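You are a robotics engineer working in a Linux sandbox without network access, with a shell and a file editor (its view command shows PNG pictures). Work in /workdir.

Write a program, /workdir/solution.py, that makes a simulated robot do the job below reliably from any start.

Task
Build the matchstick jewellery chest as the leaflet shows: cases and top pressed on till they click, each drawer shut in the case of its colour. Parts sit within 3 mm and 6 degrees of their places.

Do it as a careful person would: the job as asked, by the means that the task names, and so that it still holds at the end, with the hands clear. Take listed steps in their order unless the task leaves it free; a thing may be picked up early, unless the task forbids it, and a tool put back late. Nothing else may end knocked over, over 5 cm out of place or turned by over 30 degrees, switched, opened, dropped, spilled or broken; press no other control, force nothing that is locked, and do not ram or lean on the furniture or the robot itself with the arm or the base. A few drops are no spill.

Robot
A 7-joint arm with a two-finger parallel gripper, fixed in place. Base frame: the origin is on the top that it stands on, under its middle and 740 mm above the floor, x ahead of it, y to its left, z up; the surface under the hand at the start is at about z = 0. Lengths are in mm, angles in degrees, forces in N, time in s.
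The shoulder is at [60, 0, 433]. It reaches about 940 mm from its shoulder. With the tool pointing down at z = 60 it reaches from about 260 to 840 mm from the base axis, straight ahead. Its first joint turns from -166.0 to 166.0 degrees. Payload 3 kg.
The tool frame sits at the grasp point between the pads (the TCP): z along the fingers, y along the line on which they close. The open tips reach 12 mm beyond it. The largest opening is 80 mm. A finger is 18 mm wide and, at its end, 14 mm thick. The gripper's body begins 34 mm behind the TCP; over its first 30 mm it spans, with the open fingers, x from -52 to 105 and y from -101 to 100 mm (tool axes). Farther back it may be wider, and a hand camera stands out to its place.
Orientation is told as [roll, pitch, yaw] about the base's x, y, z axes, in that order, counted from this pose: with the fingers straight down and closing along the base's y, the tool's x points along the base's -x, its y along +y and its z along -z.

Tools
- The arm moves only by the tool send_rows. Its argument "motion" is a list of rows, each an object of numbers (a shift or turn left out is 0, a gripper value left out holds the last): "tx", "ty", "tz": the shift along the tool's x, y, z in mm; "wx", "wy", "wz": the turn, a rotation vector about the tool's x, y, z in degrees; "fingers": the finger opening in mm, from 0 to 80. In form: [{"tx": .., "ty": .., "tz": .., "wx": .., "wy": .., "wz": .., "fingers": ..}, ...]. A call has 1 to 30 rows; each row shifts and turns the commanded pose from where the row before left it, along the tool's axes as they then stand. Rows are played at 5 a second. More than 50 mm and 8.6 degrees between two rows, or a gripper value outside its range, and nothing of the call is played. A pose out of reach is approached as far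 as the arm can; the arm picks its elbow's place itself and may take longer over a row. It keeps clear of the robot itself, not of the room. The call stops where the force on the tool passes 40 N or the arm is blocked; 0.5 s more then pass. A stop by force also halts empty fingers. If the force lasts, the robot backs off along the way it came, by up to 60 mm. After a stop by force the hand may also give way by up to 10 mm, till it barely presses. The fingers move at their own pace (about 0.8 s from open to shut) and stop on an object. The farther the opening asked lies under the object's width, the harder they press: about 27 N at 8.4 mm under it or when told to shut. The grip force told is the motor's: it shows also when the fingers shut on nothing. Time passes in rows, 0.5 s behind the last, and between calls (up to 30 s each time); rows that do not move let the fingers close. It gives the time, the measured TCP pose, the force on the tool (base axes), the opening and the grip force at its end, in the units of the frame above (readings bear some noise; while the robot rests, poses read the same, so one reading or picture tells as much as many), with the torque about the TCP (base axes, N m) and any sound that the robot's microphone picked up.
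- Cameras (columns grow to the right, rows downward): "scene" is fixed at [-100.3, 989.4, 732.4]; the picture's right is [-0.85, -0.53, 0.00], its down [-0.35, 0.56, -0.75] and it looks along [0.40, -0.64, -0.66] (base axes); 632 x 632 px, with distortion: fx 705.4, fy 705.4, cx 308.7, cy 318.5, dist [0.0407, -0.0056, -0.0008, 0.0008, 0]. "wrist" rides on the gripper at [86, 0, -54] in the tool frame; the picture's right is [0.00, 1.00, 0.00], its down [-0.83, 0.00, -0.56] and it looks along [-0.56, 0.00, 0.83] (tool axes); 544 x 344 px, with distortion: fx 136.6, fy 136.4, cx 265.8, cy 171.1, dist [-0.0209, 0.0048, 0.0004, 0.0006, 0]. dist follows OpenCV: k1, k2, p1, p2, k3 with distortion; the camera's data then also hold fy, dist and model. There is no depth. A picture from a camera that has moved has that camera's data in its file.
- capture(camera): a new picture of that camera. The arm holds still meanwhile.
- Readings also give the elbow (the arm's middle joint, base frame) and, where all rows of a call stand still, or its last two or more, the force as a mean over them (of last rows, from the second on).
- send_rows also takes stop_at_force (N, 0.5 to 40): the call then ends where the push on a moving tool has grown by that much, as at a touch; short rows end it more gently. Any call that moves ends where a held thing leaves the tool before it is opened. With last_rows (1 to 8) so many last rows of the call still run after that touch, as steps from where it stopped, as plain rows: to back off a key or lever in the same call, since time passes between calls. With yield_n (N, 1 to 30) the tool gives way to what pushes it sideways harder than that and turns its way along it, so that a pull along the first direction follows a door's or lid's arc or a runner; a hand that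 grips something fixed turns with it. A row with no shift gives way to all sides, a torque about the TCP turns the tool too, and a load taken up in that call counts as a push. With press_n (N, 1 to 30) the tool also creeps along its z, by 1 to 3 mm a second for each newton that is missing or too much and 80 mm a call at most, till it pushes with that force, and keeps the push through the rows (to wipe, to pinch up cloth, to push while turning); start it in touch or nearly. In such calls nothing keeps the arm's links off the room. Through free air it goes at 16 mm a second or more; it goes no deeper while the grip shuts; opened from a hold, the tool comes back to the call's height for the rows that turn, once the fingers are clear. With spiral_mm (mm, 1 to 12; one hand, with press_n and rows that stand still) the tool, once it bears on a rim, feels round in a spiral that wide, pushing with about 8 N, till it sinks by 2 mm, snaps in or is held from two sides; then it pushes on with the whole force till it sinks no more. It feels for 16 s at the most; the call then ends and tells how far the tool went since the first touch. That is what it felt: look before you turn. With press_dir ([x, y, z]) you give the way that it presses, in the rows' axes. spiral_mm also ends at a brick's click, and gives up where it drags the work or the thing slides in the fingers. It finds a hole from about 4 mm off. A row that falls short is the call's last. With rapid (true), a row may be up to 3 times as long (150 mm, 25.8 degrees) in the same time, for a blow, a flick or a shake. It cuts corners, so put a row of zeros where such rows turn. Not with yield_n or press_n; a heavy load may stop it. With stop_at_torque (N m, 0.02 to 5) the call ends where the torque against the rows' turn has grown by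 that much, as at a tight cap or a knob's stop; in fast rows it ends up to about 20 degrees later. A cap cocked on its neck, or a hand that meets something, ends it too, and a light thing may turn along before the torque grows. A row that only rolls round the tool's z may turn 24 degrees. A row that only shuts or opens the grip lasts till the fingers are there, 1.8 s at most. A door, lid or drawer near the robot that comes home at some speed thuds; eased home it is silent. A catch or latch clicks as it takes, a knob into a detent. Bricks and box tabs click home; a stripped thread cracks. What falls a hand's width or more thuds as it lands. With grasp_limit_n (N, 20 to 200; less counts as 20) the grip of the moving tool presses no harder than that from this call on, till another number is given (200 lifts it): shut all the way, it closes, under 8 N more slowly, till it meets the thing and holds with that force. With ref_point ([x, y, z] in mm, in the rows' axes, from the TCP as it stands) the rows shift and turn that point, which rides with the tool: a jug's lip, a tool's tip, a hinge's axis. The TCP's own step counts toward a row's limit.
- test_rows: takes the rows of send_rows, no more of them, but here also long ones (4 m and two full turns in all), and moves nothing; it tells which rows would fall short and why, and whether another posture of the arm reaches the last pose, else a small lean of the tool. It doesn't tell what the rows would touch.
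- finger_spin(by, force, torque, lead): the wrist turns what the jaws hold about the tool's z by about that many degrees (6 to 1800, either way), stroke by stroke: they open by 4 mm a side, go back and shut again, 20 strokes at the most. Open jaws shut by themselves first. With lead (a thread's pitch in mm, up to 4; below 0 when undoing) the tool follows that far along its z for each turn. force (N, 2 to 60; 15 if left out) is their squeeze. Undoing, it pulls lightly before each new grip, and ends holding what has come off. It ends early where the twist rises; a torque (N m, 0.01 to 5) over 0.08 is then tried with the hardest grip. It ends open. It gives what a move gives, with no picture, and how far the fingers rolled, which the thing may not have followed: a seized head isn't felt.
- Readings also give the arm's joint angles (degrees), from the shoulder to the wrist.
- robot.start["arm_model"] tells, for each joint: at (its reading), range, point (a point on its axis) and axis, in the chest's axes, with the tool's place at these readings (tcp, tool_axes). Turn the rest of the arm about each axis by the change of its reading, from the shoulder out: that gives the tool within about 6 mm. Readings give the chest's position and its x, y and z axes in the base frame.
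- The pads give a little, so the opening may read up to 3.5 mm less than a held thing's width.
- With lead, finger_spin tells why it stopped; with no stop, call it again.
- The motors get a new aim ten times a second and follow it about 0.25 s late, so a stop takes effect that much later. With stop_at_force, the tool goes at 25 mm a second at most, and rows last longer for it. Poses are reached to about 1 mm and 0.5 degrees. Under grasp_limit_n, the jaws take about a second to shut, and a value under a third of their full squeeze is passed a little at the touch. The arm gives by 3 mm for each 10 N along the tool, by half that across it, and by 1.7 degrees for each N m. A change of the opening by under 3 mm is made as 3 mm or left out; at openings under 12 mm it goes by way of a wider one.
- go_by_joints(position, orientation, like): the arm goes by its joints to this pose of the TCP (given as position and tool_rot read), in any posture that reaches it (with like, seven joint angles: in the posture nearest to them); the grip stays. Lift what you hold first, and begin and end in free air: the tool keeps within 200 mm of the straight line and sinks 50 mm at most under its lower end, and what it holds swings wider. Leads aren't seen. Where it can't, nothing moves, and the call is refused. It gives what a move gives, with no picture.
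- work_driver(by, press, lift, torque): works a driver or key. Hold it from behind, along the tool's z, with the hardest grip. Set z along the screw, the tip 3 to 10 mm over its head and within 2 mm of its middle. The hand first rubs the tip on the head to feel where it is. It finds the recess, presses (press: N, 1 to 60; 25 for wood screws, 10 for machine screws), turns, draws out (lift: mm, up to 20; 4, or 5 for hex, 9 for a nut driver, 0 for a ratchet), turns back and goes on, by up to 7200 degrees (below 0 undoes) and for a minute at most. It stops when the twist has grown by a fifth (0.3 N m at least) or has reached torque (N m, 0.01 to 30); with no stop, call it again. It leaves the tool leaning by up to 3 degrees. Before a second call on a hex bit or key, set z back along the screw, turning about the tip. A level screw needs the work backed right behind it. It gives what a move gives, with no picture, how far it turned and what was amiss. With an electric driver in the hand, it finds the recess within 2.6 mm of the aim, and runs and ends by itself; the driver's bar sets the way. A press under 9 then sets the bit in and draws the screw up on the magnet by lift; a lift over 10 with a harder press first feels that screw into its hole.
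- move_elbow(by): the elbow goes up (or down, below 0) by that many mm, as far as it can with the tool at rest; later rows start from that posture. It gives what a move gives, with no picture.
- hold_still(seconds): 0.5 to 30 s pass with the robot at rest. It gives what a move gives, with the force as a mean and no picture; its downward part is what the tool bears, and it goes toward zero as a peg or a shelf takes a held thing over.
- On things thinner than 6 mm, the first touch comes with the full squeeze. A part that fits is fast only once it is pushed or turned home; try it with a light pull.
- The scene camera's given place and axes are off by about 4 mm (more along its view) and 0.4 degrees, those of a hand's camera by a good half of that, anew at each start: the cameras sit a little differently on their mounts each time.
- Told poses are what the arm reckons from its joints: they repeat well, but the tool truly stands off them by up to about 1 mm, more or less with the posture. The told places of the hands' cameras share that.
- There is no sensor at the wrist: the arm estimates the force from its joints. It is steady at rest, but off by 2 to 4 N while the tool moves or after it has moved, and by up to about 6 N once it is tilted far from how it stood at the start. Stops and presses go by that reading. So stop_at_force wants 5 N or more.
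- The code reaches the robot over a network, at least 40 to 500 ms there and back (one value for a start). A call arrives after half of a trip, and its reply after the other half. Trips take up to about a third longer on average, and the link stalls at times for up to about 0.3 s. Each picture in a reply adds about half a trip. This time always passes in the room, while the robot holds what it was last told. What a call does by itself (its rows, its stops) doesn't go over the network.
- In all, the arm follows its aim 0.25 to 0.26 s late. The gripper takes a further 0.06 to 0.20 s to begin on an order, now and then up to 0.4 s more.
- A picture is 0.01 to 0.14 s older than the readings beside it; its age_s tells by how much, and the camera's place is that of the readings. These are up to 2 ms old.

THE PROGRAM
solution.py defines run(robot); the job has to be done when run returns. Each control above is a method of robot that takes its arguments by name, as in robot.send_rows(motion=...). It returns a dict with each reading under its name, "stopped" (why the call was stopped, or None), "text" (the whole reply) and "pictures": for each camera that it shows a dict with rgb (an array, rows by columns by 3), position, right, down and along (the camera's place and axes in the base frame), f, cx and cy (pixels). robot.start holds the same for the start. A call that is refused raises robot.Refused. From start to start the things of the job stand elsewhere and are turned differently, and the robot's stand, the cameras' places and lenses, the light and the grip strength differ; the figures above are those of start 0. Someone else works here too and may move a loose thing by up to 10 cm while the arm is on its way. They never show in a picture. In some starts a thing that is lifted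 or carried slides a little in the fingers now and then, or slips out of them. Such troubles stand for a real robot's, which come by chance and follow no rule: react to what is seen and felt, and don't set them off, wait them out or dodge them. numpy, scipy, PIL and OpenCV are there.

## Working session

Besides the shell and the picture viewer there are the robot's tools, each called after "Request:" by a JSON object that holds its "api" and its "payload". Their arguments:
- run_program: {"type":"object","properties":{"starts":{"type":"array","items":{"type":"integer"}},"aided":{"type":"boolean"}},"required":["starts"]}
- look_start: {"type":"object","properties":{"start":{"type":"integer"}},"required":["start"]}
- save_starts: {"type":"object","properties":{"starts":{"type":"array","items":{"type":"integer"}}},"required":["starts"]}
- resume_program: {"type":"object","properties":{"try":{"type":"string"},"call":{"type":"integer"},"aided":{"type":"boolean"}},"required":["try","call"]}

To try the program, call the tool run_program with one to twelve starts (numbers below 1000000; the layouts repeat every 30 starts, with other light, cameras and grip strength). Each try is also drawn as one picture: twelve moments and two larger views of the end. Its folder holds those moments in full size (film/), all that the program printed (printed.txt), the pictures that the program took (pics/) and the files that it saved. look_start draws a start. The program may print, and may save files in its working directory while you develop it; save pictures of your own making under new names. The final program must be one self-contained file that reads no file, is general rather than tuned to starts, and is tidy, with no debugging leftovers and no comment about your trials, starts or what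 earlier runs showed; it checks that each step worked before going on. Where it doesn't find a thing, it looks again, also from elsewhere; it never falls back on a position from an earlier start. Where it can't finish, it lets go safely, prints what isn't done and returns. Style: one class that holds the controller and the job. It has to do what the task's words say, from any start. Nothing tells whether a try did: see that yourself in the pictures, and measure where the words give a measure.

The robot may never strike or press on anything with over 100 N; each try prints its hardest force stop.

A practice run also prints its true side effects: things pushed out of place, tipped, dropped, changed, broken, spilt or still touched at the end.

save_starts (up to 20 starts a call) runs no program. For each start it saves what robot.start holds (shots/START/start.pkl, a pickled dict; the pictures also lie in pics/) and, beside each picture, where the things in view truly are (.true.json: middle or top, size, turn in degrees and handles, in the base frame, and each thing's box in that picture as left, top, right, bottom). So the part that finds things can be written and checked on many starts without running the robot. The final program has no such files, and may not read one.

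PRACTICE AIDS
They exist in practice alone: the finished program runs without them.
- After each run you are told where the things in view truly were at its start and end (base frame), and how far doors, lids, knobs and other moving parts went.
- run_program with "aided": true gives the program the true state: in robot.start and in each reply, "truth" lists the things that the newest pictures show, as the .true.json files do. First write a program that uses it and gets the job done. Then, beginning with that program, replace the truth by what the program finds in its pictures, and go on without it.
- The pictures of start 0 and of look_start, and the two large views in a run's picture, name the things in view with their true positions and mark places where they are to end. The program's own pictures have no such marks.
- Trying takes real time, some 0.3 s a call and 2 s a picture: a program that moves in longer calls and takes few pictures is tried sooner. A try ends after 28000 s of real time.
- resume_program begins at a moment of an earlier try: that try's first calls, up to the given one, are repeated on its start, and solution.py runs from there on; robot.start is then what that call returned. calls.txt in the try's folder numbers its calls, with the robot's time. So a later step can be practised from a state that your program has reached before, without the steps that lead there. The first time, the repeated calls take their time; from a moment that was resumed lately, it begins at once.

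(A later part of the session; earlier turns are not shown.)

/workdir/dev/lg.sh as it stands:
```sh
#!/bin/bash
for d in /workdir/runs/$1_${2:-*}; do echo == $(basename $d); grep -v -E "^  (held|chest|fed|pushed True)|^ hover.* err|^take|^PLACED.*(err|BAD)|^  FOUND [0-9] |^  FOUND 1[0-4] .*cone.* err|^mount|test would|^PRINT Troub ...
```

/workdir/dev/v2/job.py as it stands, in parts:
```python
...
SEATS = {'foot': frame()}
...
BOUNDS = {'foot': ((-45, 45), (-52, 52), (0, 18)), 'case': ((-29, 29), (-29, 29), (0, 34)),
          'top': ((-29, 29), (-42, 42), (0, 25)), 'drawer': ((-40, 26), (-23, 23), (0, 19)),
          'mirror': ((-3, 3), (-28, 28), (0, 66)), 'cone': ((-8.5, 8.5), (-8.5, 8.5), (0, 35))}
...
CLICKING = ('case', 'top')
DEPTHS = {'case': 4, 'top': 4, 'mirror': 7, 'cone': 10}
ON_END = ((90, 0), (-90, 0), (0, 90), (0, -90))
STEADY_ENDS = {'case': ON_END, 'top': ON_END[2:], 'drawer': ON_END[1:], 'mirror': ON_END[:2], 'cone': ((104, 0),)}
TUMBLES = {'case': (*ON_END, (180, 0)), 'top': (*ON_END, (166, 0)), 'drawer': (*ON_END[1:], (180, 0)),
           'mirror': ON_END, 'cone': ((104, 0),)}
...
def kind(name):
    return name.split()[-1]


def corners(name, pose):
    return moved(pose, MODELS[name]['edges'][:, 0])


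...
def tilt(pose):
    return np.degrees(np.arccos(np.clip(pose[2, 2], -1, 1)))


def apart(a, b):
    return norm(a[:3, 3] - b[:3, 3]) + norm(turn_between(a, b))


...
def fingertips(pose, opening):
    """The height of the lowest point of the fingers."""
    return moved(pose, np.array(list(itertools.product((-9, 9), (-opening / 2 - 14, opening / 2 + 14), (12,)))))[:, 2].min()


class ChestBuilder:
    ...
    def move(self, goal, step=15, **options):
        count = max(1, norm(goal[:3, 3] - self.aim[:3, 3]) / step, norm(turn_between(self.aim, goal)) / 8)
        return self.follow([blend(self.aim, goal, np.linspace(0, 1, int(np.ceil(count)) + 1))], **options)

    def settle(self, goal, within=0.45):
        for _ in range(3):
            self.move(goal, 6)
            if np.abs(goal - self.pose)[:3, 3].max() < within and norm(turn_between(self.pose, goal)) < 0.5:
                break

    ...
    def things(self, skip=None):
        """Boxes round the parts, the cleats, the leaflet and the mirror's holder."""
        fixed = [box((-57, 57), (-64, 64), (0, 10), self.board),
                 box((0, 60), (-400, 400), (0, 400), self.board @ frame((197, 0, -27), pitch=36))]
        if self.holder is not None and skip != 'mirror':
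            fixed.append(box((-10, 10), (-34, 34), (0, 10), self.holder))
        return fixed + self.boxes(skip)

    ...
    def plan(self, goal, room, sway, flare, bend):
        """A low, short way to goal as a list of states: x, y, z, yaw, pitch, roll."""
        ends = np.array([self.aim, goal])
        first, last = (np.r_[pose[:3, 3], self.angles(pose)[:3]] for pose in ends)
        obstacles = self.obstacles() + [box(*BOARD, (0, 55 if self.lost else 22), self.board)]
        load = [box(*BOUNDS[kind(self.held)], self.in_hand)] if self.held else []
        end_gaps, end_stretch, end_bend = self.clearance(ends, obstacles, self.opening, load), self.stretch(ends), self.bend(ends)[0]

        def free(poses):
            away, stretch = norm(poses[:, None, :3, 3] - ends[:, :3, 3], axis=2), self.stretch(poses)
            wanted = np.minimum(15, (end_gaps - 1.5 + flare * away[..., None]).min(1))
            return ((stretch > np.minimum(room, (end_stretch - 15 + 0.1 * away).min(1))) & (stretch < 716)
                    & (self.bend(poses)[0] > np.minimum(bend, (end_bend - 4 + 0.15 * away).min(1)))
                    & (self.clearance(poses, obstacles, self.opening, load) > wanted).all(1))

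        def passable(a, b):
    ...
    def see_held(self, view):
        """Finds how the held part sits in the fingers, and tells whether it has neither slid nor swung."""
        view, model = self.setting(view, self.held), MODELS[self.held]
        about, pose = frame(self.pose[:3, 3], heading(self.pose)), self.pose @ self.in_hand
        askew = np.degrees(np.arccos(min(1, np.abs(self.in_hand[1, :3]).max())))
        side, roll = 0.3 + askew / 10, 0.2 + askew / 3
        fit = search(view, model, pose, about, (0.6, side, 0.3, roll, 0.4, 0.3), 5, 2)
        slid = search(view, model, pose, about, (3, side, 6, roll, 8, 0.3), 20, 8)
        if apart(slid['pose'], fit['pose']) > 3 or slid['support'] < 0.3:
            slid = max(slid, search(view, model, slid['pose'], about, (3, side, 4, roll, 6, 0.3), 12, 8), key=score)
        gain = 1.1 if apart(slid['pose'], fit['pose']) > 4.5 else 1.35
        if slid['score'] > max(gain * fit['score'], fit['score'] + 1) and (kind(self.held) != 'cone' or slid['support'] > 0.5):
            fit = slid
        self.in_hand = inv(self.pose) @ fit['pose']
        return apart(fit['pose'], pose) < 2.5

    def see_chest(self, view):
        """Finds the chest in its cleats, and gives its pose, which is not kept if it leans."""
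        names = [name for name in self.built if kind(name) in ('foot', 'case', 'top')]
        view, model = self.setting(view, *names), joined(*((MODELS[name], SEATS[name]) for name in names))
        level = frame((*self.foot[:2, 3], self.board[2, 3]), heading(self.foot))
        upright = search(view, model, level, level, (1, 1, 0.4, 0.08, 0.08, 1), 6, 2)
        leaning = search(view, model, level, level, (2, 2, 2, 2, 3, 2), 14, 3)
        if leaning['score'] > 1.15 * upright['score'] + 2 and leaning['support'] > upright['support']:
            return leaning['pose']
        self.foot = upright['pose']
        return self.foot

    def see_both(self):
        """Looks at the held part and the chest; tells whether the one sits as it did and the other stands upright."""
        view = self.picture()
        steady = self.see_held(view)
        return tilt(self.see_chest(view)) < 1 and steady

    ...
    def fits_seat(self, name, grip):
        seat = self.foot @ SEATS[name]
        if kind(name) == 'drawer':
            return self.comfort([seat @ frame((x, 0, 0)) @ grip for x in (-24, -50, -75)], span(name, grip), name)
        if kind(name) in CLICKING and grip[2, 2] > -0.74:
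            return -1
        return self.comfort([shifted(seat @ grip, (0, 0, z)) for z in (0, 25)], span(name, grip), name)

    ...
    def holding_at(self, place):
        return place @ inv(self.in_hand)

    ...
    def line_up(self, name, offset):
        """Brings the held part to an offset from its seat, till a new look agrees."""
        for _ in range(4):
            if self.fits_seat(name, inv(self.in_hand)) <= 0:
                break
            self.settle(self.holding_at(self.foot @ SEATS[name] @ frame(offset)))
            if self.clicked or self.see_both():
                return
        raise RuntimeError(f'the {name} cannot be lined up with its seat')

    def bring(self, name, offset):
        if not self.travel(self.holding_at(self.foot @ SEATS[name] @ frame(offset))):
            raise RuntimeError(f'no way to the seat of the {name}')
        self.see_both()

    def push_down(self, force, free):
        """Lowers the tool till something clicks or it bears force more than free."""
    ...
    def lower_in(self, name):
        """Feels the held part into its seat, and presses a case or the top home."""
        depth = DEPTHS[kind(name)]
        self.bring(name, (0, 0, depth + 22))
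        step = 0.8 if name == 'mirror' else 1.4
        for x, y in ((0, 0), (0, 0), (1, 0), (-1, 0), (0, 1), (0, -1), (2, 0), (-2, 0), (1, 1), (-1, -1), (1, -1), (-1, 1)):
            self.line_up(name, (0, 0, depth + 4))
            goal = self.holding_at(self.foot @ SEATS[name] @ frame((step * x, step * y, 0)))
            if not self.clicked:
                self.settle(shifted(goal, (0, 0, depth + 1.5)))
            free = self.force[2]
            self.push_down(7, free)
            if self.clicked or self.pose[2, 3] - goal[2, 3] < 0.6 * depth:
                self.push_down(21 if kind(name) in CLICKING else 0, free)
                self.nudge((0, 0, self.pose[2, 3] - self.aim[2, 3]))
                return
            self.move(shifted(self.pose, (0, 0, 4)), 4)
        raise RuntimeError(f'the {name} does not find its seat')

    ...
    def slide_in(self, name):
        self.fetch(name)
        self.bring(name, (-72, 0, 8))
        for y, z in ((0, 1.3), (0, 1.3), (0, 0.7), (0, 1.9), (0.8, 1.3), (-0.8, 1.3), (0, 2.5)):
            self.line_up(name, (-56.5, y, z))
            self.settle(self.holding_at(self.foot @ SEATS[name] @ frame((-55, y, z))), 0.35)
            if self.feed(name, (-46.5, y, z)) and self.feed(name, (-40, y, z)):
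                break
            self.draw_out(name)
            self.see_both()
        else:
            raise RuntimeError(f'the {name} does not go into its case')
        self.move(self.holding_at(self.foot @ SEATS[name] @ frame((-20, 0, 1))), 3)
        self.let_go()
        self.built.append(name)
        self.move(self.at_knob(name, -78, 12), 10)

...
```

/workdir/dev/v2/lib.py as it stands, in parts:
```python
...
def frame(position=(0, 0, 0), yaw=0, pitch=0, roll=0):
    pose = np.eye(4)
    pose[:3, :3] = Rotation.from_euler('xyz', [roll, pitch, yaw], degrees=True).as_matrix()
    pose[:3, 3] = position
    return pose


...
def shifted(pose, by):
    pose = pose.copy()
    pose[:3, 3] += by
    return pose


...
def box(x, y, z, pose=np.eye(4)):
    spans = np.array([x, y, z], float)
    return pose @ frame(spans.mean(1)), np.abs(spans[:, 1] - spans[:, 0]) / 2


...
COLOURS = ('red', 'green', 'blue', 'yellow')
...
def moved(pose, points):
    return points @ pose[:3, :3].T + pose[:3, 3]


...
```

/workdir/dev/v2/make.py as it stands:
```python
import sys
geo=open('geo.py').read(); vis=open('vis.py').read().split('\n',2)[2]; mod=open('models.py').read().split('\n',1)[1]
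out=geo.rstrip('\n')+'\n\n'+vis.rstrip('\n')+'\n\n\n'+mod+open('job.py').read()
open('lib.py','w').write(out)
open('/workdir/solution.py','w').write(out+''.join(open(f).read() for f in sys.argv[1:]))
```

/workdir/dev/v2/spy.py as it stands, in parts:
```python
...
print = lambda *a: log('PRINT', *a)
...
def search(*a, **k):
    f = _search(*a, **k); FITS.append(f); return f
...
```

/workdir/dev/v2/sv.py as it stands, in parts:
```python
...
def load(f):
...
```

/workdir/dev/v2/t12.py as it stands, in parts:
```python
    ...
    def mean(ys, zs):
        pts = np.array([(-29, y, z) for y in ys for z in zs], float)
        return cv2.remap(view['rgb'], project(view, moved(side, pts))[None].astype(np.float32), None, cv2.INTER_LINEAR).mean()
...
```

View /workdir/tmp/a.png

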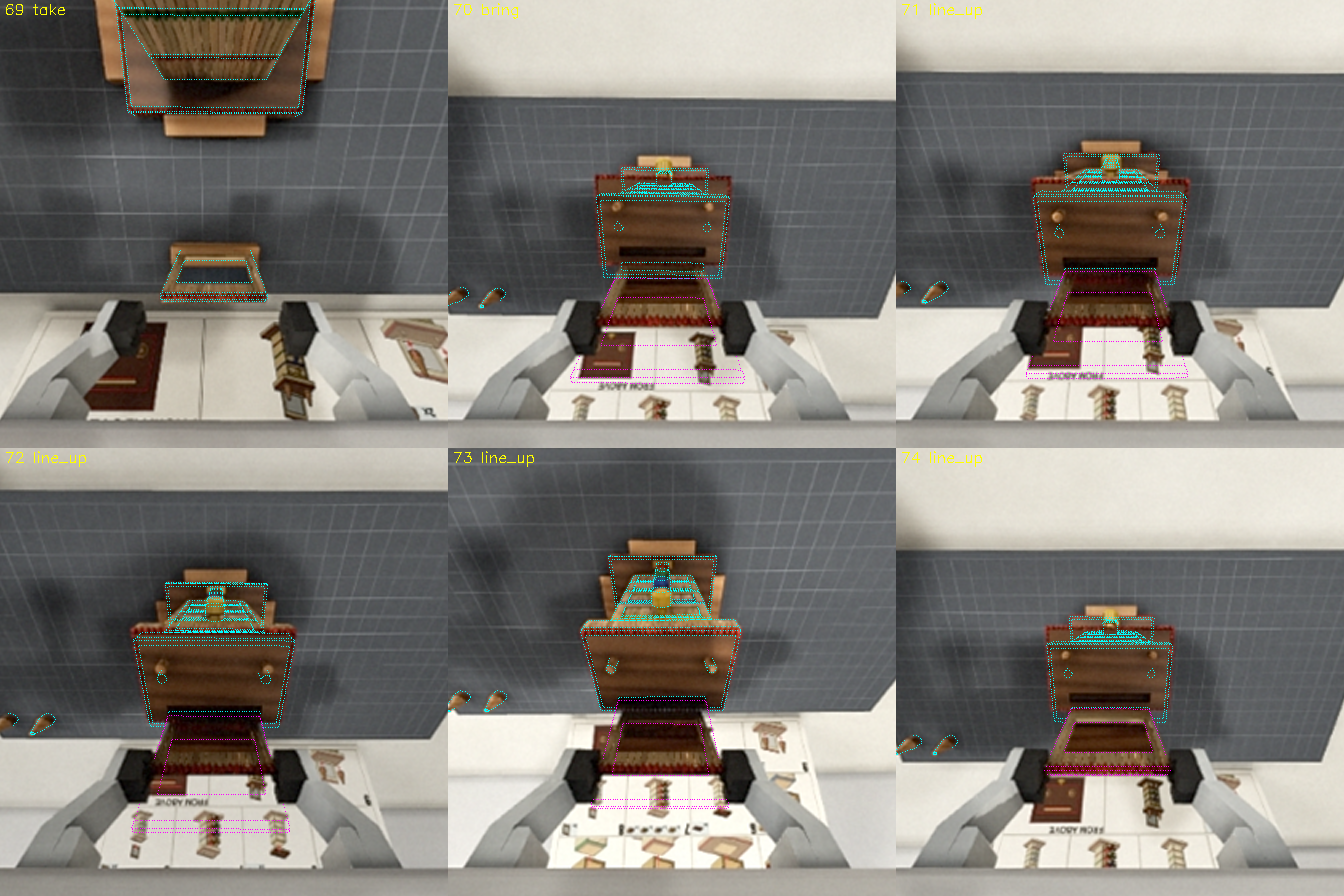

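```bash
cd /workdir/dev/v2; export OMP_NUM_THREADS=1; cp job.py job_038.py
python - <<'EOF'
def sub(s,a,b):
    assert s.count(a)==1,(s.count(a),a); return s.replace(a,b)
j=open('job.py').read()
j=sub(j,"""        if leaning['score'] > 1.15 * upright['score'] + 2 and leaning['support'] > upright['support']:
            return leaning['pose']
        self.foot = upright['pose']
""","""        if leaning['score'] > 1.15 * upright['score'] + 2 and leaning['support'] > max(0.28, upright['support']):
            return leaning['pose']
        if upright['support'] > 0.22:
            self.foot = upright['pose']
""")
j=sub(j,"""        slid = search(view, model, pose, about, (3, side, 6, roll, 8, 0.3), 20, 8)
        if apart""","""        slid = search(view, model, pose, about, (3, side, 6, roll, 8, 0.3), 20, 8)
        for drop in range(12, int(corners(self.held, pose)[:, 2].max() - fingertips(self.pose, 0)), 12):
            if slid['support'] < 0.45 and kind(self.held) != 'cone':
                lower = search(view, model, shifted(pose, (0, 0, -drop)), about, (3, side, 5, roll, 8, 0.3), 16, 8)
                slid = lower if lower['score'] > 1.2 * max(slid['score'], fit['score']) + 2 else slid
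        if apart""")
j=sub(j,"""        load = [box(*BOUNDS[kind(self.held)], self.in_hand)] if self.held else []
""","""        load = [box(*BOUNDS[kind(self.held)], self.in_hand)] if self.held else []
        obstacles += [(shifted(pose, (0, 0, SAG)), halves) for pose, halves in self.things() if self.held]
""")
j=sub(j,"DEPTHS = {'case': 4, 'top': 4, 'mirror': 7, 'cone': 10}\n","DEPTHS = {'case': 4, 'top': 4, 'mirror': 7, 'cone': 10}\nSTAND_OFFS = {'case': 32, 'top': 28, 'mirror': 48, 'cone': 32}\nSAG = 12\n")
j=sub(j,"self.bring(name, (0, 0, depth + 22))","self.bring(name, (0, 0, STAND_OFFS[kind(name)]))")
j=sub(j,"""        for _ in range(4):
            if self.fits_seat(name, inv(self.in_hand)) <= 0:
                break
            self.settle(self.holding_at(self.foot @ SEATS[name] @ frame(offset)))
""","""        out = -self.foot[:3, 0] if kind(name) == 'drawer' else self.foot[:3, 2]
        for _ in range(5):
            if self.fits_seat(name, inv(self.in_hand)) <= 0:
                break
            target = self.foot @ SEATS[name] @ frame(offset)
            if apart(self.holding_at(target), self.aim) > 7:
                short = 15 - (self.pose @ self.in_hand - target)[:3, 3] @ out
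                if short > 1:
                    self.move(shifted(self.aim, short * out), 8)
                self.move(shifted(self.holding_at(target), 15 * out), 8)
            self.settle(self.holding_at(target))
""")
j=sub(j,"""            raise RuntimeError(f'no way to the seat of the {name}')
        self.see_both()
""","""            raise RuntimeError(f'no way to the seat of the {name}')
        if not self.see_both():
            self.see_both()
""")
j=sub(j,"self.bring(name, (-72, 0, 8))","self.bring(name, (-74, 0, 14))")
open('job.py','w').write(j)
EOF
python make.py spy.py
cat > t29.py <<'EOF'
"""replay see_held on all held snapshots of runs; print large slides and errors"""
import sys,re,time
from sv import *
from multiprocessing import Pool
np.set_printoptions(suppress=True,precision=1,linewidth=200)
TRUE = {'top': 'chest top', 'mirror': 'little mirror', 'left cone': 'ring cone', 'right cone': 'ring cone'}
for c in COLOURS: TRUE[c + ' case'] = c + ' drawer case'; TRUE[c + ' drawer'] = c + ' little drawer'
def one(f):
    b,v,s=load(f)
    if not b.held: return None
    old=b.pose@b.in_hand; t=time.process_time(); ok=b.see_held(v); t=time.process_time()-t; p=b.pose@b.in_hand
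    c=moved(p,np.array(BOUNDS[kind(b.held)]).mean(1)); ts=[x for x in s['truth'] if x['name']==TRUE[b.held]]
    if not ts: return None
    x=min(ts,key=lambda x:norm(c-x['centre'])); e=c-x['centre']
    return f[14:-4],b.held,ok,(p-old)[:3,3],e,round(tilt(p)),x['tilt'],t
if __name__=='__main__':
    fs=sorted(sum((glob.glob('/workdir/runs/%s_*/snap_*_%s.pkl'%(r,t)) for r in sys.argv[1:] for t in ('bring','put_down')),[]))
    R=[r for r in Pool(2).map(one,fs) if r]
    for r in R:
        if not r[2] or norm(r[4])>3: print(*r[:7])
    print(len(R),'time %.2f'%np.mean([r[7] for r in R]))
EOF
timeout 570 python t29.py 038 037 031 036
```

```text
031_start15/snap_038_wrist_put_down green drawer False [ -0.3  -0.2 -14. ] [-1.3  0.4 -0.6] 0 0
031_start15/snap_062_wrist_bring mirror False [ -0.4   0.  -16.3] [ 0.2 -0.1  0.9] 0 0
031_start2/snap_023_wrist_bring yellow case False [0.6 0.5 0.9] [ 0.8 -1.1 -1.1] 2 3
031_start2/snap_031_wrist_put_down red drawer False [ 1.2  0.1 -5.6] [ 0.6 -0.1 -1.5] 2 1
036_start215/snap_014_wrist_bring red case False [ 0.9 -0.5  9. ] [ 2.9 -0.6  6.5] 4 0
036_start215/snap_015_wrist_put_down red case False [9.1 0.  1.4] [2.1 0.2 0.7] 86 86
036_start215/snap_059_wrist_bring yellow case False [-0.2 -0.2  3.6] [-2.4 -0.8  3.2] 8 0
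036_start215/snap_072_wrist_put_down yellow case False [ 2.3  1.  -4.2] [ 0.8  0.  -2.5] 4 1
036_start215/snap_147_wrist_bring right cone False [-1.6 -0.1  1.8] [1.4 0.4 1.1] 11 0
036_start217/snap_018_wrist_put_down red case False [-0.1 -0.1  7.6] [ 23.  171.8  66.3] 105 180
037_start224/snap_036_wrist_put_down green drawer False [ 0.6 -0.1 -2.6] [-0.8 -0.2 -0.5] 2 0
037_start225/snap_024_wrist_bring top False [-0.3 -0.1 -2.5] [-0.3  0.   1. ] 1 0
038_start219/snap_070_wrist_bring mirror False [  0.1   0.3 -24.3] [0.1 0.1 2.3] 1 0
038_start220/snap_053_wrist_put_down yellow drawer False [ 0.5  0.1 -3.4] [-0.4 -0.1  0.4] 2 1
038_start220/snap_055_wrist_bring yellow drawer False [-0.8 -0.2 -2.2] [-0.  -0.3 -0.7] 4 5
038_start224/snap_024_wrist_bring top False [-0.3  2.3 -2.7] [-0.3  0.6 -0.6] 1 1
277 time 0.38
```

```bash
cd /workdir/dev/v2; export OMP_NUM_THREADS=1; (timeout 500 python dry.py std "[0,1,2]" > /tmp/d1.txt 2>&1) & (timeout 500 python dry.py std "[3,4,5]" > /tmp/d2.txt 2>&1); wait; cat /tmp/d1.txt /tmp/d2.txt | cut -c1-250
```

```text
0 ok A takes 16 rows 1622 29s {}
1 ok B takes 16 rows 1468 21s {'LIMIT [ 72.  30. -27. 147. -71.  -4. -60.]': 1, 'limit.': 1}
2 ok C takes 16 rows 1666 22s {}
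[(('case', True), 3), (('takes', 16), 3)] time med 22.3 max 29.3
3 ok D takes 16 rows 1619 22s {}
4 ok E takes 15 rows 1486 21s {}
5 ok F takes 15 rows 1503 20s {}
[(('case', True), 3), (('takes', 15), 2), (('takes', 16), 1)] time med 20.9 max 21.6
```

Request:
{"api": "run_program", "payload": {"starts": [223,227,228,229,230,231,232,233,236,241], "aided": true}}

```text
start 223: the program ran to its end; ended at 864 s after 556 calls; force stops 0; side effects: none; picture: runs/039_start223/film.png
truly, at the start (base frame, mm): red little drawer middle [328.0, 180.0, 36.0], turned -90.0 degrees; green little drawer middle [228.0, 280.0, 36.0], turned -90.0 degrees; blue little drawer middle [228.0, 180.0, 36.0], turned -90.0 degrees; yellow little drawer middle [328.0, 280.0, 36.0], turned -90.0 degrees; little mirror middle [429.0, 425.0, 60.0], turned -90.0 degrees; ring cone middle [425.0, 175.0, 45.0], turned -90.0 degrees; ring cone middle [425.0, 120.0, 45.0], turned -90.0 degrees; red drawer case middle [237.0, 705.0, 44.0], turned -90.0 degrees; green drawer case middle [367.0, 585.0, 44.0], turned -90.0 degrees; blue drawer case middle [237.0, 585.0, 44.0], turned -90.0 degrees; yellow drawer case middle [367.0, 705.0, 44.0], turned -90.0 degrees; chest top middle [425.0, 265.0, 40.0], turned -90.0 degrees; chest foot middle [287.0, 425.0, 36.0], turned -90.0 degrees; drawer work board middle [317.0, 425.0, 19.0], turned -90.0 degrees; jewellery chest leaflet middle [589.0, 432.0, 133.0], turned -88.0 degrees
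truly, at the end (base frame, mm): red little drawer middle [279.0, 425.0, 58.0], turned -90.0 degrees; green little drawer middle [279.0, 425.0, 88.0], turned -90.0 degrees; blue little drawer middle [279.0, 425.0, 118.0], turned -90.0 degrees; yellow little drawer middle [279.0, 425.0, 148.0], turned -90.0 degrees; little mirror middle [306.0, 425.0, 202.0], turned -90.0 degrees; ring cone middle [277.0, 398.0, 194.0], turned -29.0 degrees; ring cone middle [276.0, 453.0, 194.0], turned 84.0 degrees; red drawer case middle [287.0, 425.0, 58.0], turned -90.0 degrees; green drawer case middle [287.0, 425.0, 88.0], turned -90.0 degrees; blue drawer case middle [287.0, 425.0, 118.0], turned -90.0 degrees; yellow drawer case middle [287.0, 425.0, 148.0], turned -90.0 degrees; chest top middle [287.0, 425.0, 174.0], turned -90.0 degrees; chest foot middle [287.0, 425.0, 36.0], turned -90.0 degrees; drawer work board middle [317.0, 425.0, 19.0], turned -90.0 degrees; jewellery chest leaflet middle [589.0, 432.0, 133.0], turned -88.0 degrees

start 227: the program ran to its end; ended at 1202 s after 654 calls; force stops 0; side effects: none; picture: runs/039_start227/film.png
truly, at the start (base frame, mm): red little drawer middle [328.0, 180.0, 36.0], turned -90.0 degrees; green little drawer middle [228.0, 280.0, 36.0], turned -90.0 degrees; blue little drawer middle [228.0, 180.0, 36.0], turned -90.0 degrees; yellow little drawer middle [328.0, 280.0, 36.0], turned -90.0 degrees; little mirror middle [429.0, 425.0, 60.0], turned -90.0 degrees; ring cone middle [425.0, 175.0, 45.0], turned -90.0 degrees; ring cone middle [425.0, 120.0, 45.0], turned -90.0 degrees; red drawer case middle [237.0, 705.0, 44.0], turned -90.0 degrees; green drawer case middle [367.0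, 585.0, 44.0], turned -90.0 degrees; blue drawer case middle [237.0, 585.0, 44.0], turned -90.0 degrees; yellow drawer case middle [367.0, 705.0, 44.0], turned -90.0 degrees; chest top middle [425.0, 265.0, 40.0], turned -90.0 degrees; jewellery chest leaflet middle [591.0, 318.0, 133.0], turned -87.0 degrees; chest foot middle [287.0, 425.0, 36.0], turned -90.0 degrees; drawer work board middle [317.0, 425.0, 19.0], turned -90.0 degrees
truly, at the end (base frame, mm): red little drawer middle [278.0, 425.0, 58.0], turned -90.0 degrees; green little drawer middle [278.0, 424.0, 88.0], turned -90.0 degrees; blue little drawer middle [278.0, 425.0, 118.0], turned -90.0 degrees; yellow little drawer middle [278.0, 425.0, 148.0], turned -90.0 degrees; little mirror middle [306.0, 425.0, 202.0], turned -90.0 degrees; ring cone middle [276.0, 452.0, 194.0], turned -30.0 degrees; ring cone middle [275.0, 398.0, 194.0], turned 106.0 degrees; red drawer case middle [287.0, 425.0, 58.0], turned -90.0 degrees; green drawer case middle [287.0, 425.0, 88.0], turned -90.0 degrees; blue drawer case middle [287.0, 425.0, 118.0], turned -90.0 degrees; yellow drawer case middle [287.0, 425.0, 148.0], turned -90.0 degrees; chest top middle [287.0, 425.0, 174.0], turned -90.0 degrees; chest foot middle [287.0, 425.0, 36.0], turned -90.0 degrees; drawer work board middle [317.0, 425.0, 19.0], turned -90.0 degrees; jewellery chest leaflet middle [591.0, 318.0, 133.0], turned -87.0 degrees

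start 228: the program ran to its end; ended at 832 s after 529 calls; force stops 0; side effects: none; picture: runs/039_start228/film.png
truly, at the start (base frame, mm): red little drawer middle [328.0, 230.0, 36.0], turned -90.0 degrees; green little drawer middle [228.0, 330.0, 36.0], turned -90.0 degrees; blue little drawer middle [228.0, 230.0, 36.0], turned -90.0 degrees; yellow little drawer middle [328.0, 330.0, 36.0], turned -90.0 degrees; little mirror middle [429.0, 475.0, 60.0], turned -90.0 degrees; ring cone middle [425.0, 225.0, 45.0], turned -90.0 degrees; ring cone middle [425.0, 170.0, 45.0], turned -90.0 degrees; red drawer case middle [237.0, 755.0, 44.0], turned -90.0 degrees; green drawer case middle [367.0, 635.0, 44.0], turned -90.0 degrees; blue drawer case middle [237.0, 635.0, 44.0], turned -90.0 degrees; yellow drawer case middle [367.0, 755.0, 44.0], turned -90.0 degrees; chest top middle [425.0, 315.0, 40.0], turned -90.0 degrees; chest foot middle [287.0, 475.0, 36.0], turned -90.0 degrees; drawer work board middle [317.0, 475.0, 19.0], turned -90.0 degrees; jewellery chest leaflet middle [591.0, 489.0, 133.0], turned -92.0 degrees
truly, at the end (base frame, mm): red little drawer middle [279.0, 475.0, 58.0], turned -90.0 degrees; green little drawer middle [279.0, 475.0, 88.0], turned -90.0 degrees; blue little drawer middle [279.0, 475.0, 118.0], turned -90.0 degrees; yellow little drawer middle [279.0, 475.0, 148.0], turned -89.0 degrees; little mirror middle [306.0, 475.0, 202.0], turned -90.0 degrees; ring cone middle [276.0, 448.0, 194.0], turned -11.0 degrees; ring cone middle [276.0, 502.0, 194.0], turned 80.0 degrees; red drawer case middle [287.0, 475.0, 58.0], turned -90.0 degrees; green drawer case middle [287.0, 475.0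, 88.0], turned -90.0 degrees; blue drawer case middle [287.0, 475.0, 118.0], turned -90.0 degrees; yellow drawer case middle [287.0, 475.0, 148.0], turned -89.0 degrees; chest top middle [287.0, 475.0, 174.0], turned -90.0 degrees; chest foot middle [287.0, 475.0, 36.0], turned -90.0 degrees; drawer work board middle [317.0, 475.0, 19.0], turned -90.0 degrees; jewellery chest leaflet middle [591.0, 489.0, 133.0], turned -92.0 degrees

start 229: the program ran to its end; ended at 1575 s after 873 calls; force stops 0; side effects: none; picture: runs/039_start229/film.png
truly, at the start (base frame, mm): red little drawer middle [328.0, 180.0, 36.0], turned -90.0 degrees; green little drawer middle [228.0, 280.0, 36.0], turned -90.0 degrees; blue little drawer middle [228.0, 180.0, 36.0], turned -90.0 degrees; yellow little drawer middle [328.0, 280.0, 36.0], turned -90.0 degrees; little mirror middle [429.0, 425.0, 60.0], turned -90.0 degrees; ring cone middle [425.0, 175.0, 45.0], turned -90.0 degrees; ring cone middle [425.0, 120.0, 45.0], turned -90.0 degrees; red drawer case middle [237.0, 705.0, 44.0], turned -90.0 degrees; green drawer case middle [367.0, 585.0, 44.0], turned -90.0 degrees; blue drawer case middle [237.0, 585.0, 44.0], turned -90.0 degrees; yellow drawer case middle [367.0, 705.0, 44.0], turned -90.0 degrees; chest top middle [425.0, 265.0, 40.0], turned -90.0 degrees; chest foot middle [287.0, 425.0, 36.0], turned -90.0 degrees; drawer work board middle [317.0, 425.0, 19.0], turned -90.0 degrees
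truly, at the end (base frame, mm): red little drawer middle [279.0, 425.0, 58.0], turned -90.0 degrees; green little drawer middle [279.0, 425.0, 88.0], turned -90.0 degrees; blue little drawer middle [279.0, 425.0, 118.0], turned -90.0 degrees; yellow little drawer middle [279.0, 425.0, 148.0], turned -90.0 degrees; little mirror middle [306.0, 425.0, 202.0], turned -90.0 degrees; ring cone middle [276.0, 398.0, 194.0], turned -25.0 degrees; ring cone middle [276.0, 452.0, 194.0], turned 77.0 degrees; red drawer case middle [287.0, 425.0, 58.0], turned -90.0 degrees; green drawer case middle [287.0, 425.0, 88.0], turned -90.0 degrees; blue drawer case middle [287.0, 425.0, 118.0], turned -90.0 degrees; yellow drawer case middle [287.0, 425.0, 148.0], turned -90.0 degrees; chest top middle [287.0, 425.0, 174.0], turned -90.0 degrees; chest foot middle [287.0, 425.0, 36.0], turned -90.0 degrees; drawer work board middle [317.0, 425.0, 19.0], turned -90.0 degrees; jewellery chest leaflet middle [597.0, 398.0, 133.0], turned -89.0 degrees

start 230: the program ran to its end; ended at 892 s after 571 calls; force stops 0; side effects: none; picture: runs/039_start230/film.png
truly, at the start (base frame, mm): red little drawer middle [328.0, 180.0, 36.0], turned -90.0 degrees; green little drawer middle [228.0, 280.0, 36.0], turned -90.0 degrees; blue little drawer middle [228.0, 180.0, 36.0], turned -90.0 degrees; yellow little drawer middle [328.0, 280.0, 36.0], turned -90.0 degrees; little mirror middle [429.0, 425.0, 60.0], turned -90.0 degrees; ring cone middle [425.0, 175.0, 45.0], turned -90.0 degrees; ring cone middle [425.0, 120.0, 45.0], turned -90.0 degrees; red drawer case middle [237.0, 705.0, 44.0], turned -90.0 degrees; green drawer case middle [367.0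, 585.0, 44.0], turned -90.0 degrees; blue drawer case middle [237.0, 585.0, 44.0], turned -90.0 degrees; yellow drawer case middle [367.0, 705.0, 44.0], turned -90.0 degrees; chest top middle [425.0, 265.0, 40.0], turned -90.0 degrees; chest foot middle [287.0, 425.0, 36.0], turned -90.0 degrees; drawer work board middle [317.0, 425.0, 19.0], turned -90.0 degrees
truly, at the end (base frame, mm): red little drawer middle [279.0, 425.0, 58.0], turned -90.0 degrees; green little drawer middle [279.0, 426.0, 88.0], turned -90.0 degrees; blue little drawer middle [279.0, 426.0, 118.0], turned -90.0 degrees; yellow little drawer middle [279.0, 426.0, 148.0], turned -90.0 degrees; little mirror middle [306.0, 426.0, 202.0], turned -90.0 degrees; ring cone middle [276.0, 452.0, 194.0], turned -5.0 degrees; ring cone middle [276.0, 399.0, 194.0], turned -9.0 degrees; red drawer case middle [287.0, 426.0, 58.0], turned -90.0 degrees; green drawer case middle [287.0, 426.0, 88.0], turned -90.0 degrees; blue drawer case middle [287.0, 426.0, 118.0], turned -90.0 degrees; yellow drawer case middle [287.0, 426.0, 148.0], turned -90.0 degrees; chest top middle [287.0, 426.0, 174.0], turned -90.0 degrees; chest foot middle [287.0, 426.0, 36.0], turned -90.0 degrees; drawer work board middle [317.0, 425.0, 19.0], turned -90.0 degrees; jewellery chest leaflet middle [598.0, 425.0, 133.0], turned -90.0 degrees

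start 231: the program ran to its end; ended at 875 s after 555 calls; force stops 0; side effects: none; picture: runs/039_start231/film.png
truly, at the start (base frame, mm): red little drawer middle [278.0, 180.0, 36.0], turned -90.0 degrees; green little drawer middle [178.0, 280.0, 36.0], turned -90.0 degrees; blue little drawer middle [178.0, 180.0, 36.0], turned -90.0 degrees; yellow little drawer middle [278.0, 280.0, 36.0], turned -90.0 degrees; little mirror middle [379.0, 425.0, 60.0], turned -90.0 degrees; ring cone middle [375.0, 175.0, 45.0], turned -90.0 degrees; ring cone middle [375.0, 120.0, 45.0], turned -90.0 degrees; red drawer case middle [187.0, 705.0, 44.0], turned -90.0 degrees; green drawer case middle [317.0, 585.0, 44.0], turned -90.0 degrees; blue drawer case middle [187.0, 585.0, 44.0], turned -90.0 degrees; yellow drawer case middle [317.0, 705.0, 44.0], turned -90.0 degrees; chest top middle [375.0, 265.0, 40.0], turned -90.0 degrees; chest foot middle [237.0, 425.0, 36.0], turned -90.0 degrees; drawer work board middle [267.0, 425.0, 19.0], turned -90.0 degrees
truly, at the end (base frame, mm): red little drawer middle [229.0, 426.0, 58.0], turned -90.0 degrees; green little drawer middle [229.0, 425.0, 88.0], turned -90.0 degrees; blue little drawer middle [229.0, 426.0, 118.0], turned -90.0 degrees; yellow little drawer middle [229.0, 426.0, 148.0], turned -90.0 degrees; little mirror middle [256.0, 426.0, 202.0], turned -90.0 degrees; ring cone middle [226.0, 452.0, 194.0], turned -21.0 degrees; ring cone middle [226.0, 399.0, 194.0], turned -16.0 degrees; red drawer case middle [237.0, 426.0, 58.0], turned -90.0 degrees; green drawer case middle [237.0, 426.0, 88.0], turned -90.0 degrees; blue drawer case middle [237.0, 426.0, 118.0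], turned -90.0 degrees; yellow drawer case middle [237.0, 426.0, 148.0], turned -90.0 degrees; chest top middle [237.0, 426.0, 174.0], turned -90.0 degrees; chest foot middle [237.0, 426.0, 36.0], turned -90.0 degrees; drawer work board middle [267.0, 425.0, 19.0], turned -90.0 degrees; jewellery chest leaflet middle [542.0, 401.0, 133.0], turned -89.0 degrees

start 232: the program ran to its end; ended at 883 s after 564 calls; force stops 0; side effects: none; picture: runs/039_start232/film.png
truly, at the start (base frame, mm): red little drawer middle [278.0, 180.0, 36.0], turned -90.0 degrees; green little drawer middle [178.0, 280.0, 36.0], turned -90.0 degrees; blue little drawer middle [178.0, 180.0, 36.0], turned -90.0 degrees; yellow little drawer middle [278.0, 280.0, 36.0], turned -90.0 degrees; little mirror middle [379.0, 425.0, 60.0], turned -90.0 degrees; ring cone middle [375.0, 175.0, 45.0], turned -90.0 degrees; ring cone middle [375.0, 120.0, 45.0], turned -90.0 degrees; red drawer case middle [187.0, 705.0, 44.0], turned -90.0 degrees; green drawer case middle [317.0, 585.0, 44.0], turned -90.0 degrees; blue drawer case middle [187.0, 585.0, 44.0], turned -90.0 degrees; yellow drawer case middle [317.0, 705.0, 44.0], turned -90.0 degrees; chest top middle [375.0, 265.0, 40.0], turned -90.0 degrees; jewellery chest leaflet middle [549.0, 364.0, 133.0], turned -91.0 degrees
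truly, at the end (base frame, mm): red little drawer middle [228.0, 426.0, 58.0], turned -90.0 degrees; green little drawer middle [228.0, 425.0, 88.0], turned -90.0 degrees; blue little drawer middle [228.0, 425.0, 118.0], turned -90.0 degrees; yellow little drawer middle [228.0, 425.0, 148.0], turned -90.0 degrees; little mirror middle [256.0, 425.0, 202.0], turned -90.0 degrees; ring cone middle [225.0, 452.0, 194.0], turned -8.0 degrees; ring cone middle [225.0, 398.0, 194.0], turned -7.0 degrees; red drawer case middle [237.0, 425.0, 58.0], turned -90.0 degrees; green drawer case middle [237.0, 425.0, 88.0], turned -90.0 degrees; blue drawer case middle [237.0, 425.0, 118.0], turned -90.0 degrees; yellow drawer case middle [237.0, 425.0, 148.0], turned -90.0 degrees; chest top middle [237.0, 425.0, 174.0], turned -90.0 degrees; chest foot middle [237.0, 425.0, 36.0], turned -90.0 degrees; drawer work board middle [267.0, 425.0, 19.0], turned -90.0 degrees; jewellery chest leaflet middle [549.0, 364.0, 133.0], turned -91.0 degrees

start 233: the program ran to its end; ended at 879 s after 541 calls; force stops 0; side effects: none; picture: runs/039_start233/film.png
truly, at the start (base frame, mm): red little drawer middle [278.0, 180.0, 36.0], turned -90.0 degrees; green little drawer middle [178.0, 280.0, 36.0], turned -90.0 degrees; blue little drawer middle [178.0, 180.0, 36.0], turned -90.0 degrees; yellow little drawer middle [278.0, 280.0, 36.0], turned -90.0 degrees; little mirror middle [379.0, 425.0, 60.0], turned -90.0 degrees; ring cone middle [375.0, 175.0, 45.0], turned -90.0 degrees; ring cone middle [375.0, 120.0, 45.0], turned -90.0 degrees; red drawer case middle [187.0, 705.0, 44.0], turned -90.0 degrees; green drawer case middle [317.0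, 585.0, 44.0], turned -90.0 degrees; blue drawer case middle [187.0, 585.0, 44.0], turned -90.0 degrees; yellow drawer case middle [317.0, 705.0, 44.0], turned -90.0 degrees; chest top middle [375.0, 265.0, 40.0], turned -90.0 degrees; chest foot middle [237.0, 425.0, 36.0], turned -90.0 degrees; drawer work board middle [267.0, 425.0, 19.0], turned -90.0 degrees; jewellery chest leaflet middle [539.0, 458.0, 133.0], turned -87.0 degrees
truly, at the end (base frame, mm): red little drawer middle [229.0, 425.0, 58.0], turned -91.0 degrees; green little drawer middle [229.0, 425.0, 88.0], turned -90.0 degrees; blue little drawer middle [228.0, 426.0, 118.0], turned -90.0 degrees; yellow little drawer middle [229.0, 425.0, 148.0], turned -90.0 degrees; little mirror middle [256.0, 425.0, 202.0], turned -90.0 degrees; ring cone middle [226.0, 399.0, 194.0], turned -26.0 degrees; ring cone middle [227.0, 452.0, 194.0], turned 99.0 degrees; red drawer case middle [237.0, 425.0, 58.0], turned -91.0 degrees; green drawer case middle [237.0, 425.0, 88.0], turned -90.0 degrees; blue drawer case middle [237.0, 425.0, 118.0], turned -90.0 degrees; yellow drawer case middle [237.0, 425.0, 148.0], turned -90.0 degrees; chest top middle [237.0, 425.0, 174.0], turned -90.0 degrees; chest foot middle [237.0, 425.0, 36.0], turned -90.0 degrees; drawer work board middle [267.0, 425.0, 19.0], turned -90.0 degrees; jewellery chest leaflet middle [539.0, 458.0, 133.0], turned -87.0 degrees

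start 236: the program ran to its end; ended at 1019 s after 577 calls; force stops 0; side effects: none; picture: runs/039_start236/film.png
truly, at the start (base frame, mm): red little drawer middle [230.0, -228.0, 36.0], turned 180.0 degrees; green little drawer middle [330.0, -128.0, 36.0], turned 180.0 degrees; blue little drawer middle [230.0, -128.0, 36.0], turned 180.0 degrees; yellow little drawer middle [330.0, -228.0, 36.0], turned 180.0 degrees; little mirror middle [475.0, -329.0, 60.0], turned 180.0 degrees; ring cone middle [225.0, -325.0, 45.0], turned 180.0 degrees; ring cone middle [170.0, -325.0, 45.0], turned 180.0 degrees; red drawer case middle [755.0, -137.0, 44.0], turned 180.0 degrees; green drawer case middle [635.0, -267.0, 44.0], turned 180.0 degrees; blue drawer case middle [635.0, -137.0, 44.0], turned 180.0 degrees; yellow drawer case middle [755.0, -267.0, 44.0], turned 180.0 degrees; chest top middle [315.0, -325.0, 40.0], turned 180.0 degrees; chest foot middle [475.0, -187.0, 36.0], turned 180.0 degrees; drawer work board middle [475.0, -217.0, 19.0], turned 180.0 degrees
truly, at the end (base frame, mm): red little drawer middle [475.0, -179.0, 58.0], turned -180.0 degrees; green little drawer middle [475.0, -179.0, 88.0], turned -180.0 degrees; blue little drawer middle [475.0, -179.0, 118.0], turned -180.0 degrees; yellow little drawer middle [475.0, -179.0, 148.0], turned -180.0 degrees; little mirror middle [475.0, -206.0, 202.0], turned -180.0 degrees; ring cone middle [448.0, -176.0, 194.0], turned -162.0 degrees; ring cone middle [502.0, -176.0, 194.0], turned 1.0 degrees; red drawer case middle [475.0, -187.0, 58.0], turned -180.0 degrees; green drawer case middle [475.0, -187.0, 88.0], turned -180.0 degrees; blue drawer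 case middle [475.0, -187.0, 118.0], turned -180.0 degrees; yellow drawer case middle [475.0, -187.0, 148.0], turned -180.0 degrees; chest top middle [475.0, -187.0, 174.0], turned -180.0 degrees; chest foot middle [475.0, -187.0, 36.0], turned -180.0 degrees; drawer work board middle [475.0, -217.0, 19.0], turned 180.0 degrees; jewellery chest leaflet middle [477.0, -491.0, 133.0], turned 179.0 degrees

start 241: the program ran to its end; ended at 817 s after 508 calls; force stops 0; side effects: none; picture: runs/039_start241/film.png
truly, at the start (base frame, mm): red little drawer middle [359.0, -34.0, 36.0], turned -135.0 degrees; green little drawer middle [360.0, 107.0, 36.0], turned -135.0 degrees; blue little drawer middle [289.0, 36.0, 36.0], turned -135.0 degrees; yellow little drawer middle [430.0, 36.0, 36.0], turned -135.0 degrees; little mirror middle [604.0, 68.0, 60.0], turned -135.0 degrees; ring cone middle [424.0, -106.0, 45.0], turned -135.0 degrees; ring cone middle [385.0, -145.0, 45.0], turned -135.0 degrees; red drawer case middle [666.0, 401.0, 44.0], turned -135.0 degrees; green drawer case middle [673.0, 225.0, 44.0], turned -135.0 degrees; blue drawer case middle [581.0, 317.0, 44.0], turned -135.0 degrees; yellow drawer case middle [758.0, 310.0, 44.0], turned -135.0 degrees; chest top middle [488.0, -43.0, 40.0], turned -135.0 degrees; chest foot middle [503.0, 168.0, 36.0], turned -135.0 degrees; drawer work board middle [525.0, 147.0, 19.0], turned -135.0 degrees; jewellery chest leaflet middle [747.0, -15.0, 133.0], turned -137.0 degrees
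truly, at the end (base frame, mm): red little drawer middle [498.0, 174.0, 58.0], turned -135.0 degrees; green little drawer middle [498.0, 174.0, 88.0], turned -135.0 degrees; blue little drawer middle [498.0, 174.0, 118.0], turned -135.0 degrees; yellow little drawer middle [498.0, 174.0, 148.0], turned -135.0 degrees; little mirror middle [517.0, 155.0, 202.0], turned -135.0 degrees; ring cone middle [477.0, 157.0, 194.0], turned -69.0 degrees; ring cone middle [516.0, 195.0, 194.0], turned 44.0 degrees; red drawer case middle [504.0, 168.0, 58.0], turned -135.0 degrees; green drawer case middle [504.0, 168.0, 88.0], turned -135.0 degrees; blue drawer case middle [504.0, 168.0, 118.0], turned -135.0 degrees; yellow drawer case middle [504.0, 168.0, 148.0], turned -135.0 degrees; chest top middle [504.0, 168.0, 174.0], turned -135.0 degrees; chest foot middle [504.0, 168.0, 36.0], turned -135.0 degrees; drawer work board middle [525.0, 147.0, 19.0], turned -135.0 degrees; jewellery chest leaflet middle [747.0, -15.0, 133.0], turned -137.0 degrees
```

```bash
cd /workdir/dev/v2; ../lg.sh 039 "" 40 | cut -c1-140
```

```text
== 039_start223
 hover 12 green case 0.33/0.12 False
  FOUND 12 green case [126.4 119.6   0.1] err [ 0.6  0.4 -0.1] a0 t0/0 1.27
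  travel True 4.6s [ -54.5 -144.7   40.1] [ 65.  32. -17. 154. -59. -11. -71.]
  travel True 4.9s [-68.4 150.   39.7] [ 67.  46.   7. 111. -12.  23. -97.]
  SLID 56 [ -3.3   0.2 -10.5 -19.9] 17.5/0.37 33.4/0.62 33.7/0.62 err [-0.  -0.3 -0.6] a-0 t20/20
PRINT The chest is built.
END cpu 162 drift 0.10 0.30
== 039_start227
 hover 11 green case 0.24/0.04 False
  FOUND 16 green case [134.  203.1   0.2] err [-0.7  0.4 -0.6] a-0 t0/0 1.14
  looked 5 18s True [([135.0, 203.0, 18.0], 0)]
  travel True 7.8s [ -54.7 -145.6   39.8] [ 64.  32. -16. 156. -50. -11. -80.]
  travel True 5.6s [-68.2 150.   39.7] [ 59.  47.  14. 110. -25.  25. -89.]
  #368 670s send_rows [187.0, 494.1, 133.0] [-0.2, -1.2, 2.2] 0.0 ['stopped in row 5: the held thing left the tool; the commanded pose is no
PRINT Trouble: the blue drawer slipped out of the fingers.
  FOUND 56 blue drawer [-99.8 101.5  -0.1] err [-2.4 -0.4 -0.4] a0 t0/0 1.34
  looked 5 28s True [([-104.0, 101.0, 10.0], 0)]
  #577 1056s send_rows [267.7, 232.6, 182.0] [-1.4, -2.3, 0.9] 0.0 ['heard: thud', 'stopped in row 10: the held thing left the tool; the com
PRINT Trouble: the right cone slipped out of the fingers.
  FOUND 83 right cone [ -28.3 -200.9   10.9] err [-0.7  0.4 -0.2] a0 t104/104 1.40
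  looked 4 10s True [([-10.0, 26.0, 168.0], 0), ([-44.0, -198.0, 7.0], 104)]
PRINT The chest is built.
END cpu 235 drift 0.10 0.30
== 039_start228
  SLID 20 [ 0.3 -0.2  1.2  0.8] 32.5/0.56 34.8/0.58 err [ 0.6  0.3 -0.6] a-1 t3/3
PRINT The chest is built.
END cpu 156 drift 0.10 1.00
== 039_start229
 hover 7 red case 0.20/0.04 False
  GONE 10 blue case err [ 0.5 -0.7 -0. ] a0 t0/0
  FOUND 16 blue case [-50.  160.3  -0. ] err [ 0.4 -0.  -0.3] a0 t0/0 1.17
  FOUND 49 red case [  5.4 241.5   0.1] err [ 0.9  0.2 -0.2] a0 t0/0 1.08
  looked 42 211s True [([5.0, 241.0, 17.0], 0)]
  #229 508s send_rows [287.2, 433.2, 94.9] [0.8, -0.5, 0.3] 0.0 ['stopped in row 16: the held thing left the tool; the commanded pose is now
PRINT Trouble: the red case slipped out of the fingers.
  FOUND 55 red case [ 20.9 140.6  40.2] err [ 0.  -0.5 -1.3] a-180 t146/148 1.13
  looked 5 22s True [([12.0, 139.0, 27.0], 148)]
 hover 57 red case 0.91/0.39 BAD [-0.8 -1.1 -1.4] a-1 t144/148
  SLID 58 [ 1.2 -0.1 -1.4 -3.1] 25.3/0.45 33.9/0.58 33.9/0.58 err [ 1.4  0.3 -0.6] a0 t93/95
  SLID 60 [ 0.  -0.1 -0.3 -4.3] 11.1/0.41 19.1/0.53 19.7/0.54 BAD [ 1.3 -0.  -0.9] a-0 t4/0
  SLID 63 [-0.5 -0.1 -0.7 -3.5] 10.5/0.40 17.8/0.50 19.4/0.54 BAD [ 0.5  0.2 -1.3] a-0 t4/0
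  #494 915s send_rows [331.4, 582.3, 91.8] [-1.1, -0.2, 0.8] 10.3 ['stopped in row 23: the held thing left the tool; the commanded pose is n
PRINT Trouble: the red drawer slipped out of the fingers.
  FOUND 89 red drawer [ 58.9 144.7   0.2] err [0.3 0.4 0.3] a0 t0/0 1.32
  looked 5 23s True [([52.0, 144.0, 9.0], 0)]
  travel True 4.8s [-67.7 150.   39.7] [  84.   46.   -8.  112.   15.   23. -116.]
  LEANS 0.8 104 [-0.9  0.3  0.7 -0.1] 63.6/0.35 76.6/0.39 err [-0.4 -0.   0.4] a-0 t1/1
  LEANS 4.1 128 [1.8 0.5 0.1 0.1] 5.5/0.25 19.0/0.33 BAD [ 1.5  0.2 -0.3] a0 t4/0
PRINT The chest is built.
END cpu 441 drift 0.10 0.93
== 039_start230
  pushed False [-0.   0.5  3.2] 8N
  pushed False [1.7 0.5 4.8] 11N
  travel True 5.6s [ -54.4 -145.    40. ] [  59.   30.   -3.  161.  -10.  -10. -114.]
  travel True 4.7s [-67.7 150.   39.7] [  82.   46.   -6.  112.   11.   23. -113.]
PRINT The chest is built.
END cpu 173 drift 0.10 0.36
== 039_start231
  LEANS 1.0 34 [-0.1 -0.1  0.7  0.2] 58.6/0.36 72.7/0.41 err [ 0.7  0.5 -1.6] a0 t1/1
  pushed False [-0.3  0.1  8.1] 8N
  pushed False [0.2 0.2 8.4] 9N
PRINT The chest is built.
END cpu 198 drift 0.10 0.81
== 039_start232
 hover 28 red drawer 0.22/0.06 False
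  FOUND 28 red drawer [  48.2 -308.5   -0.1] err [-0.3 -0.5  0. ] a-0 t0/0 1.22
  LEANS 0.7 43 [-0.9  0.1  0.6 -0.3] 69.2/0.36 85.2/0.41 err [0.3 0.1 0.2] a-0 t1/0
  LEANS 0.1 67 [-0.2 -0.4 -0.2 -0.1] 11.3/0.42 15.4/0.51 err [ 0.9 -0.4 -0.6] a-0 t0/0
  pushed False [-0.6  0.7  7.8] 14N
PRINT The chest is built.
END cpu 162 drift 0.10 0.20
== 039_start233
PRINT The chest is built.
END cpu 157 drift 0.10 0.22
== 039_start236
  LEANS 0.2 58 [ 0.4  0.  -1.2  0. ] 14.8/0.26 19.1/0.32 err [ 1.5 -0.4 -0.8] a-0 t0/0
  #496 863s send_rows [403.4, -170.3, 243.7] [-0.8, 1.0, 1.0] 0.0 ['heard: thud', 'stopped in row 20: the held thing left the tool; the comm
PRINT Trouble: the right cone slipped out of the fingers.
  FOUND 70 right cone [  76.7 -124.8   10.8] err [0.2 0.3 1. ] a0 t104/104 1.22
  looked 5 15s True [([61.0, -132.0, 6.0], 104), ([-12.0, 27.0, 167.0], 0)]
PRINT The chest is built.
END cpu 181 drift 0.10 0.32
== 039_start241
PRINT The chest is built.
END cpu 152 drift 0.10 0.22
```

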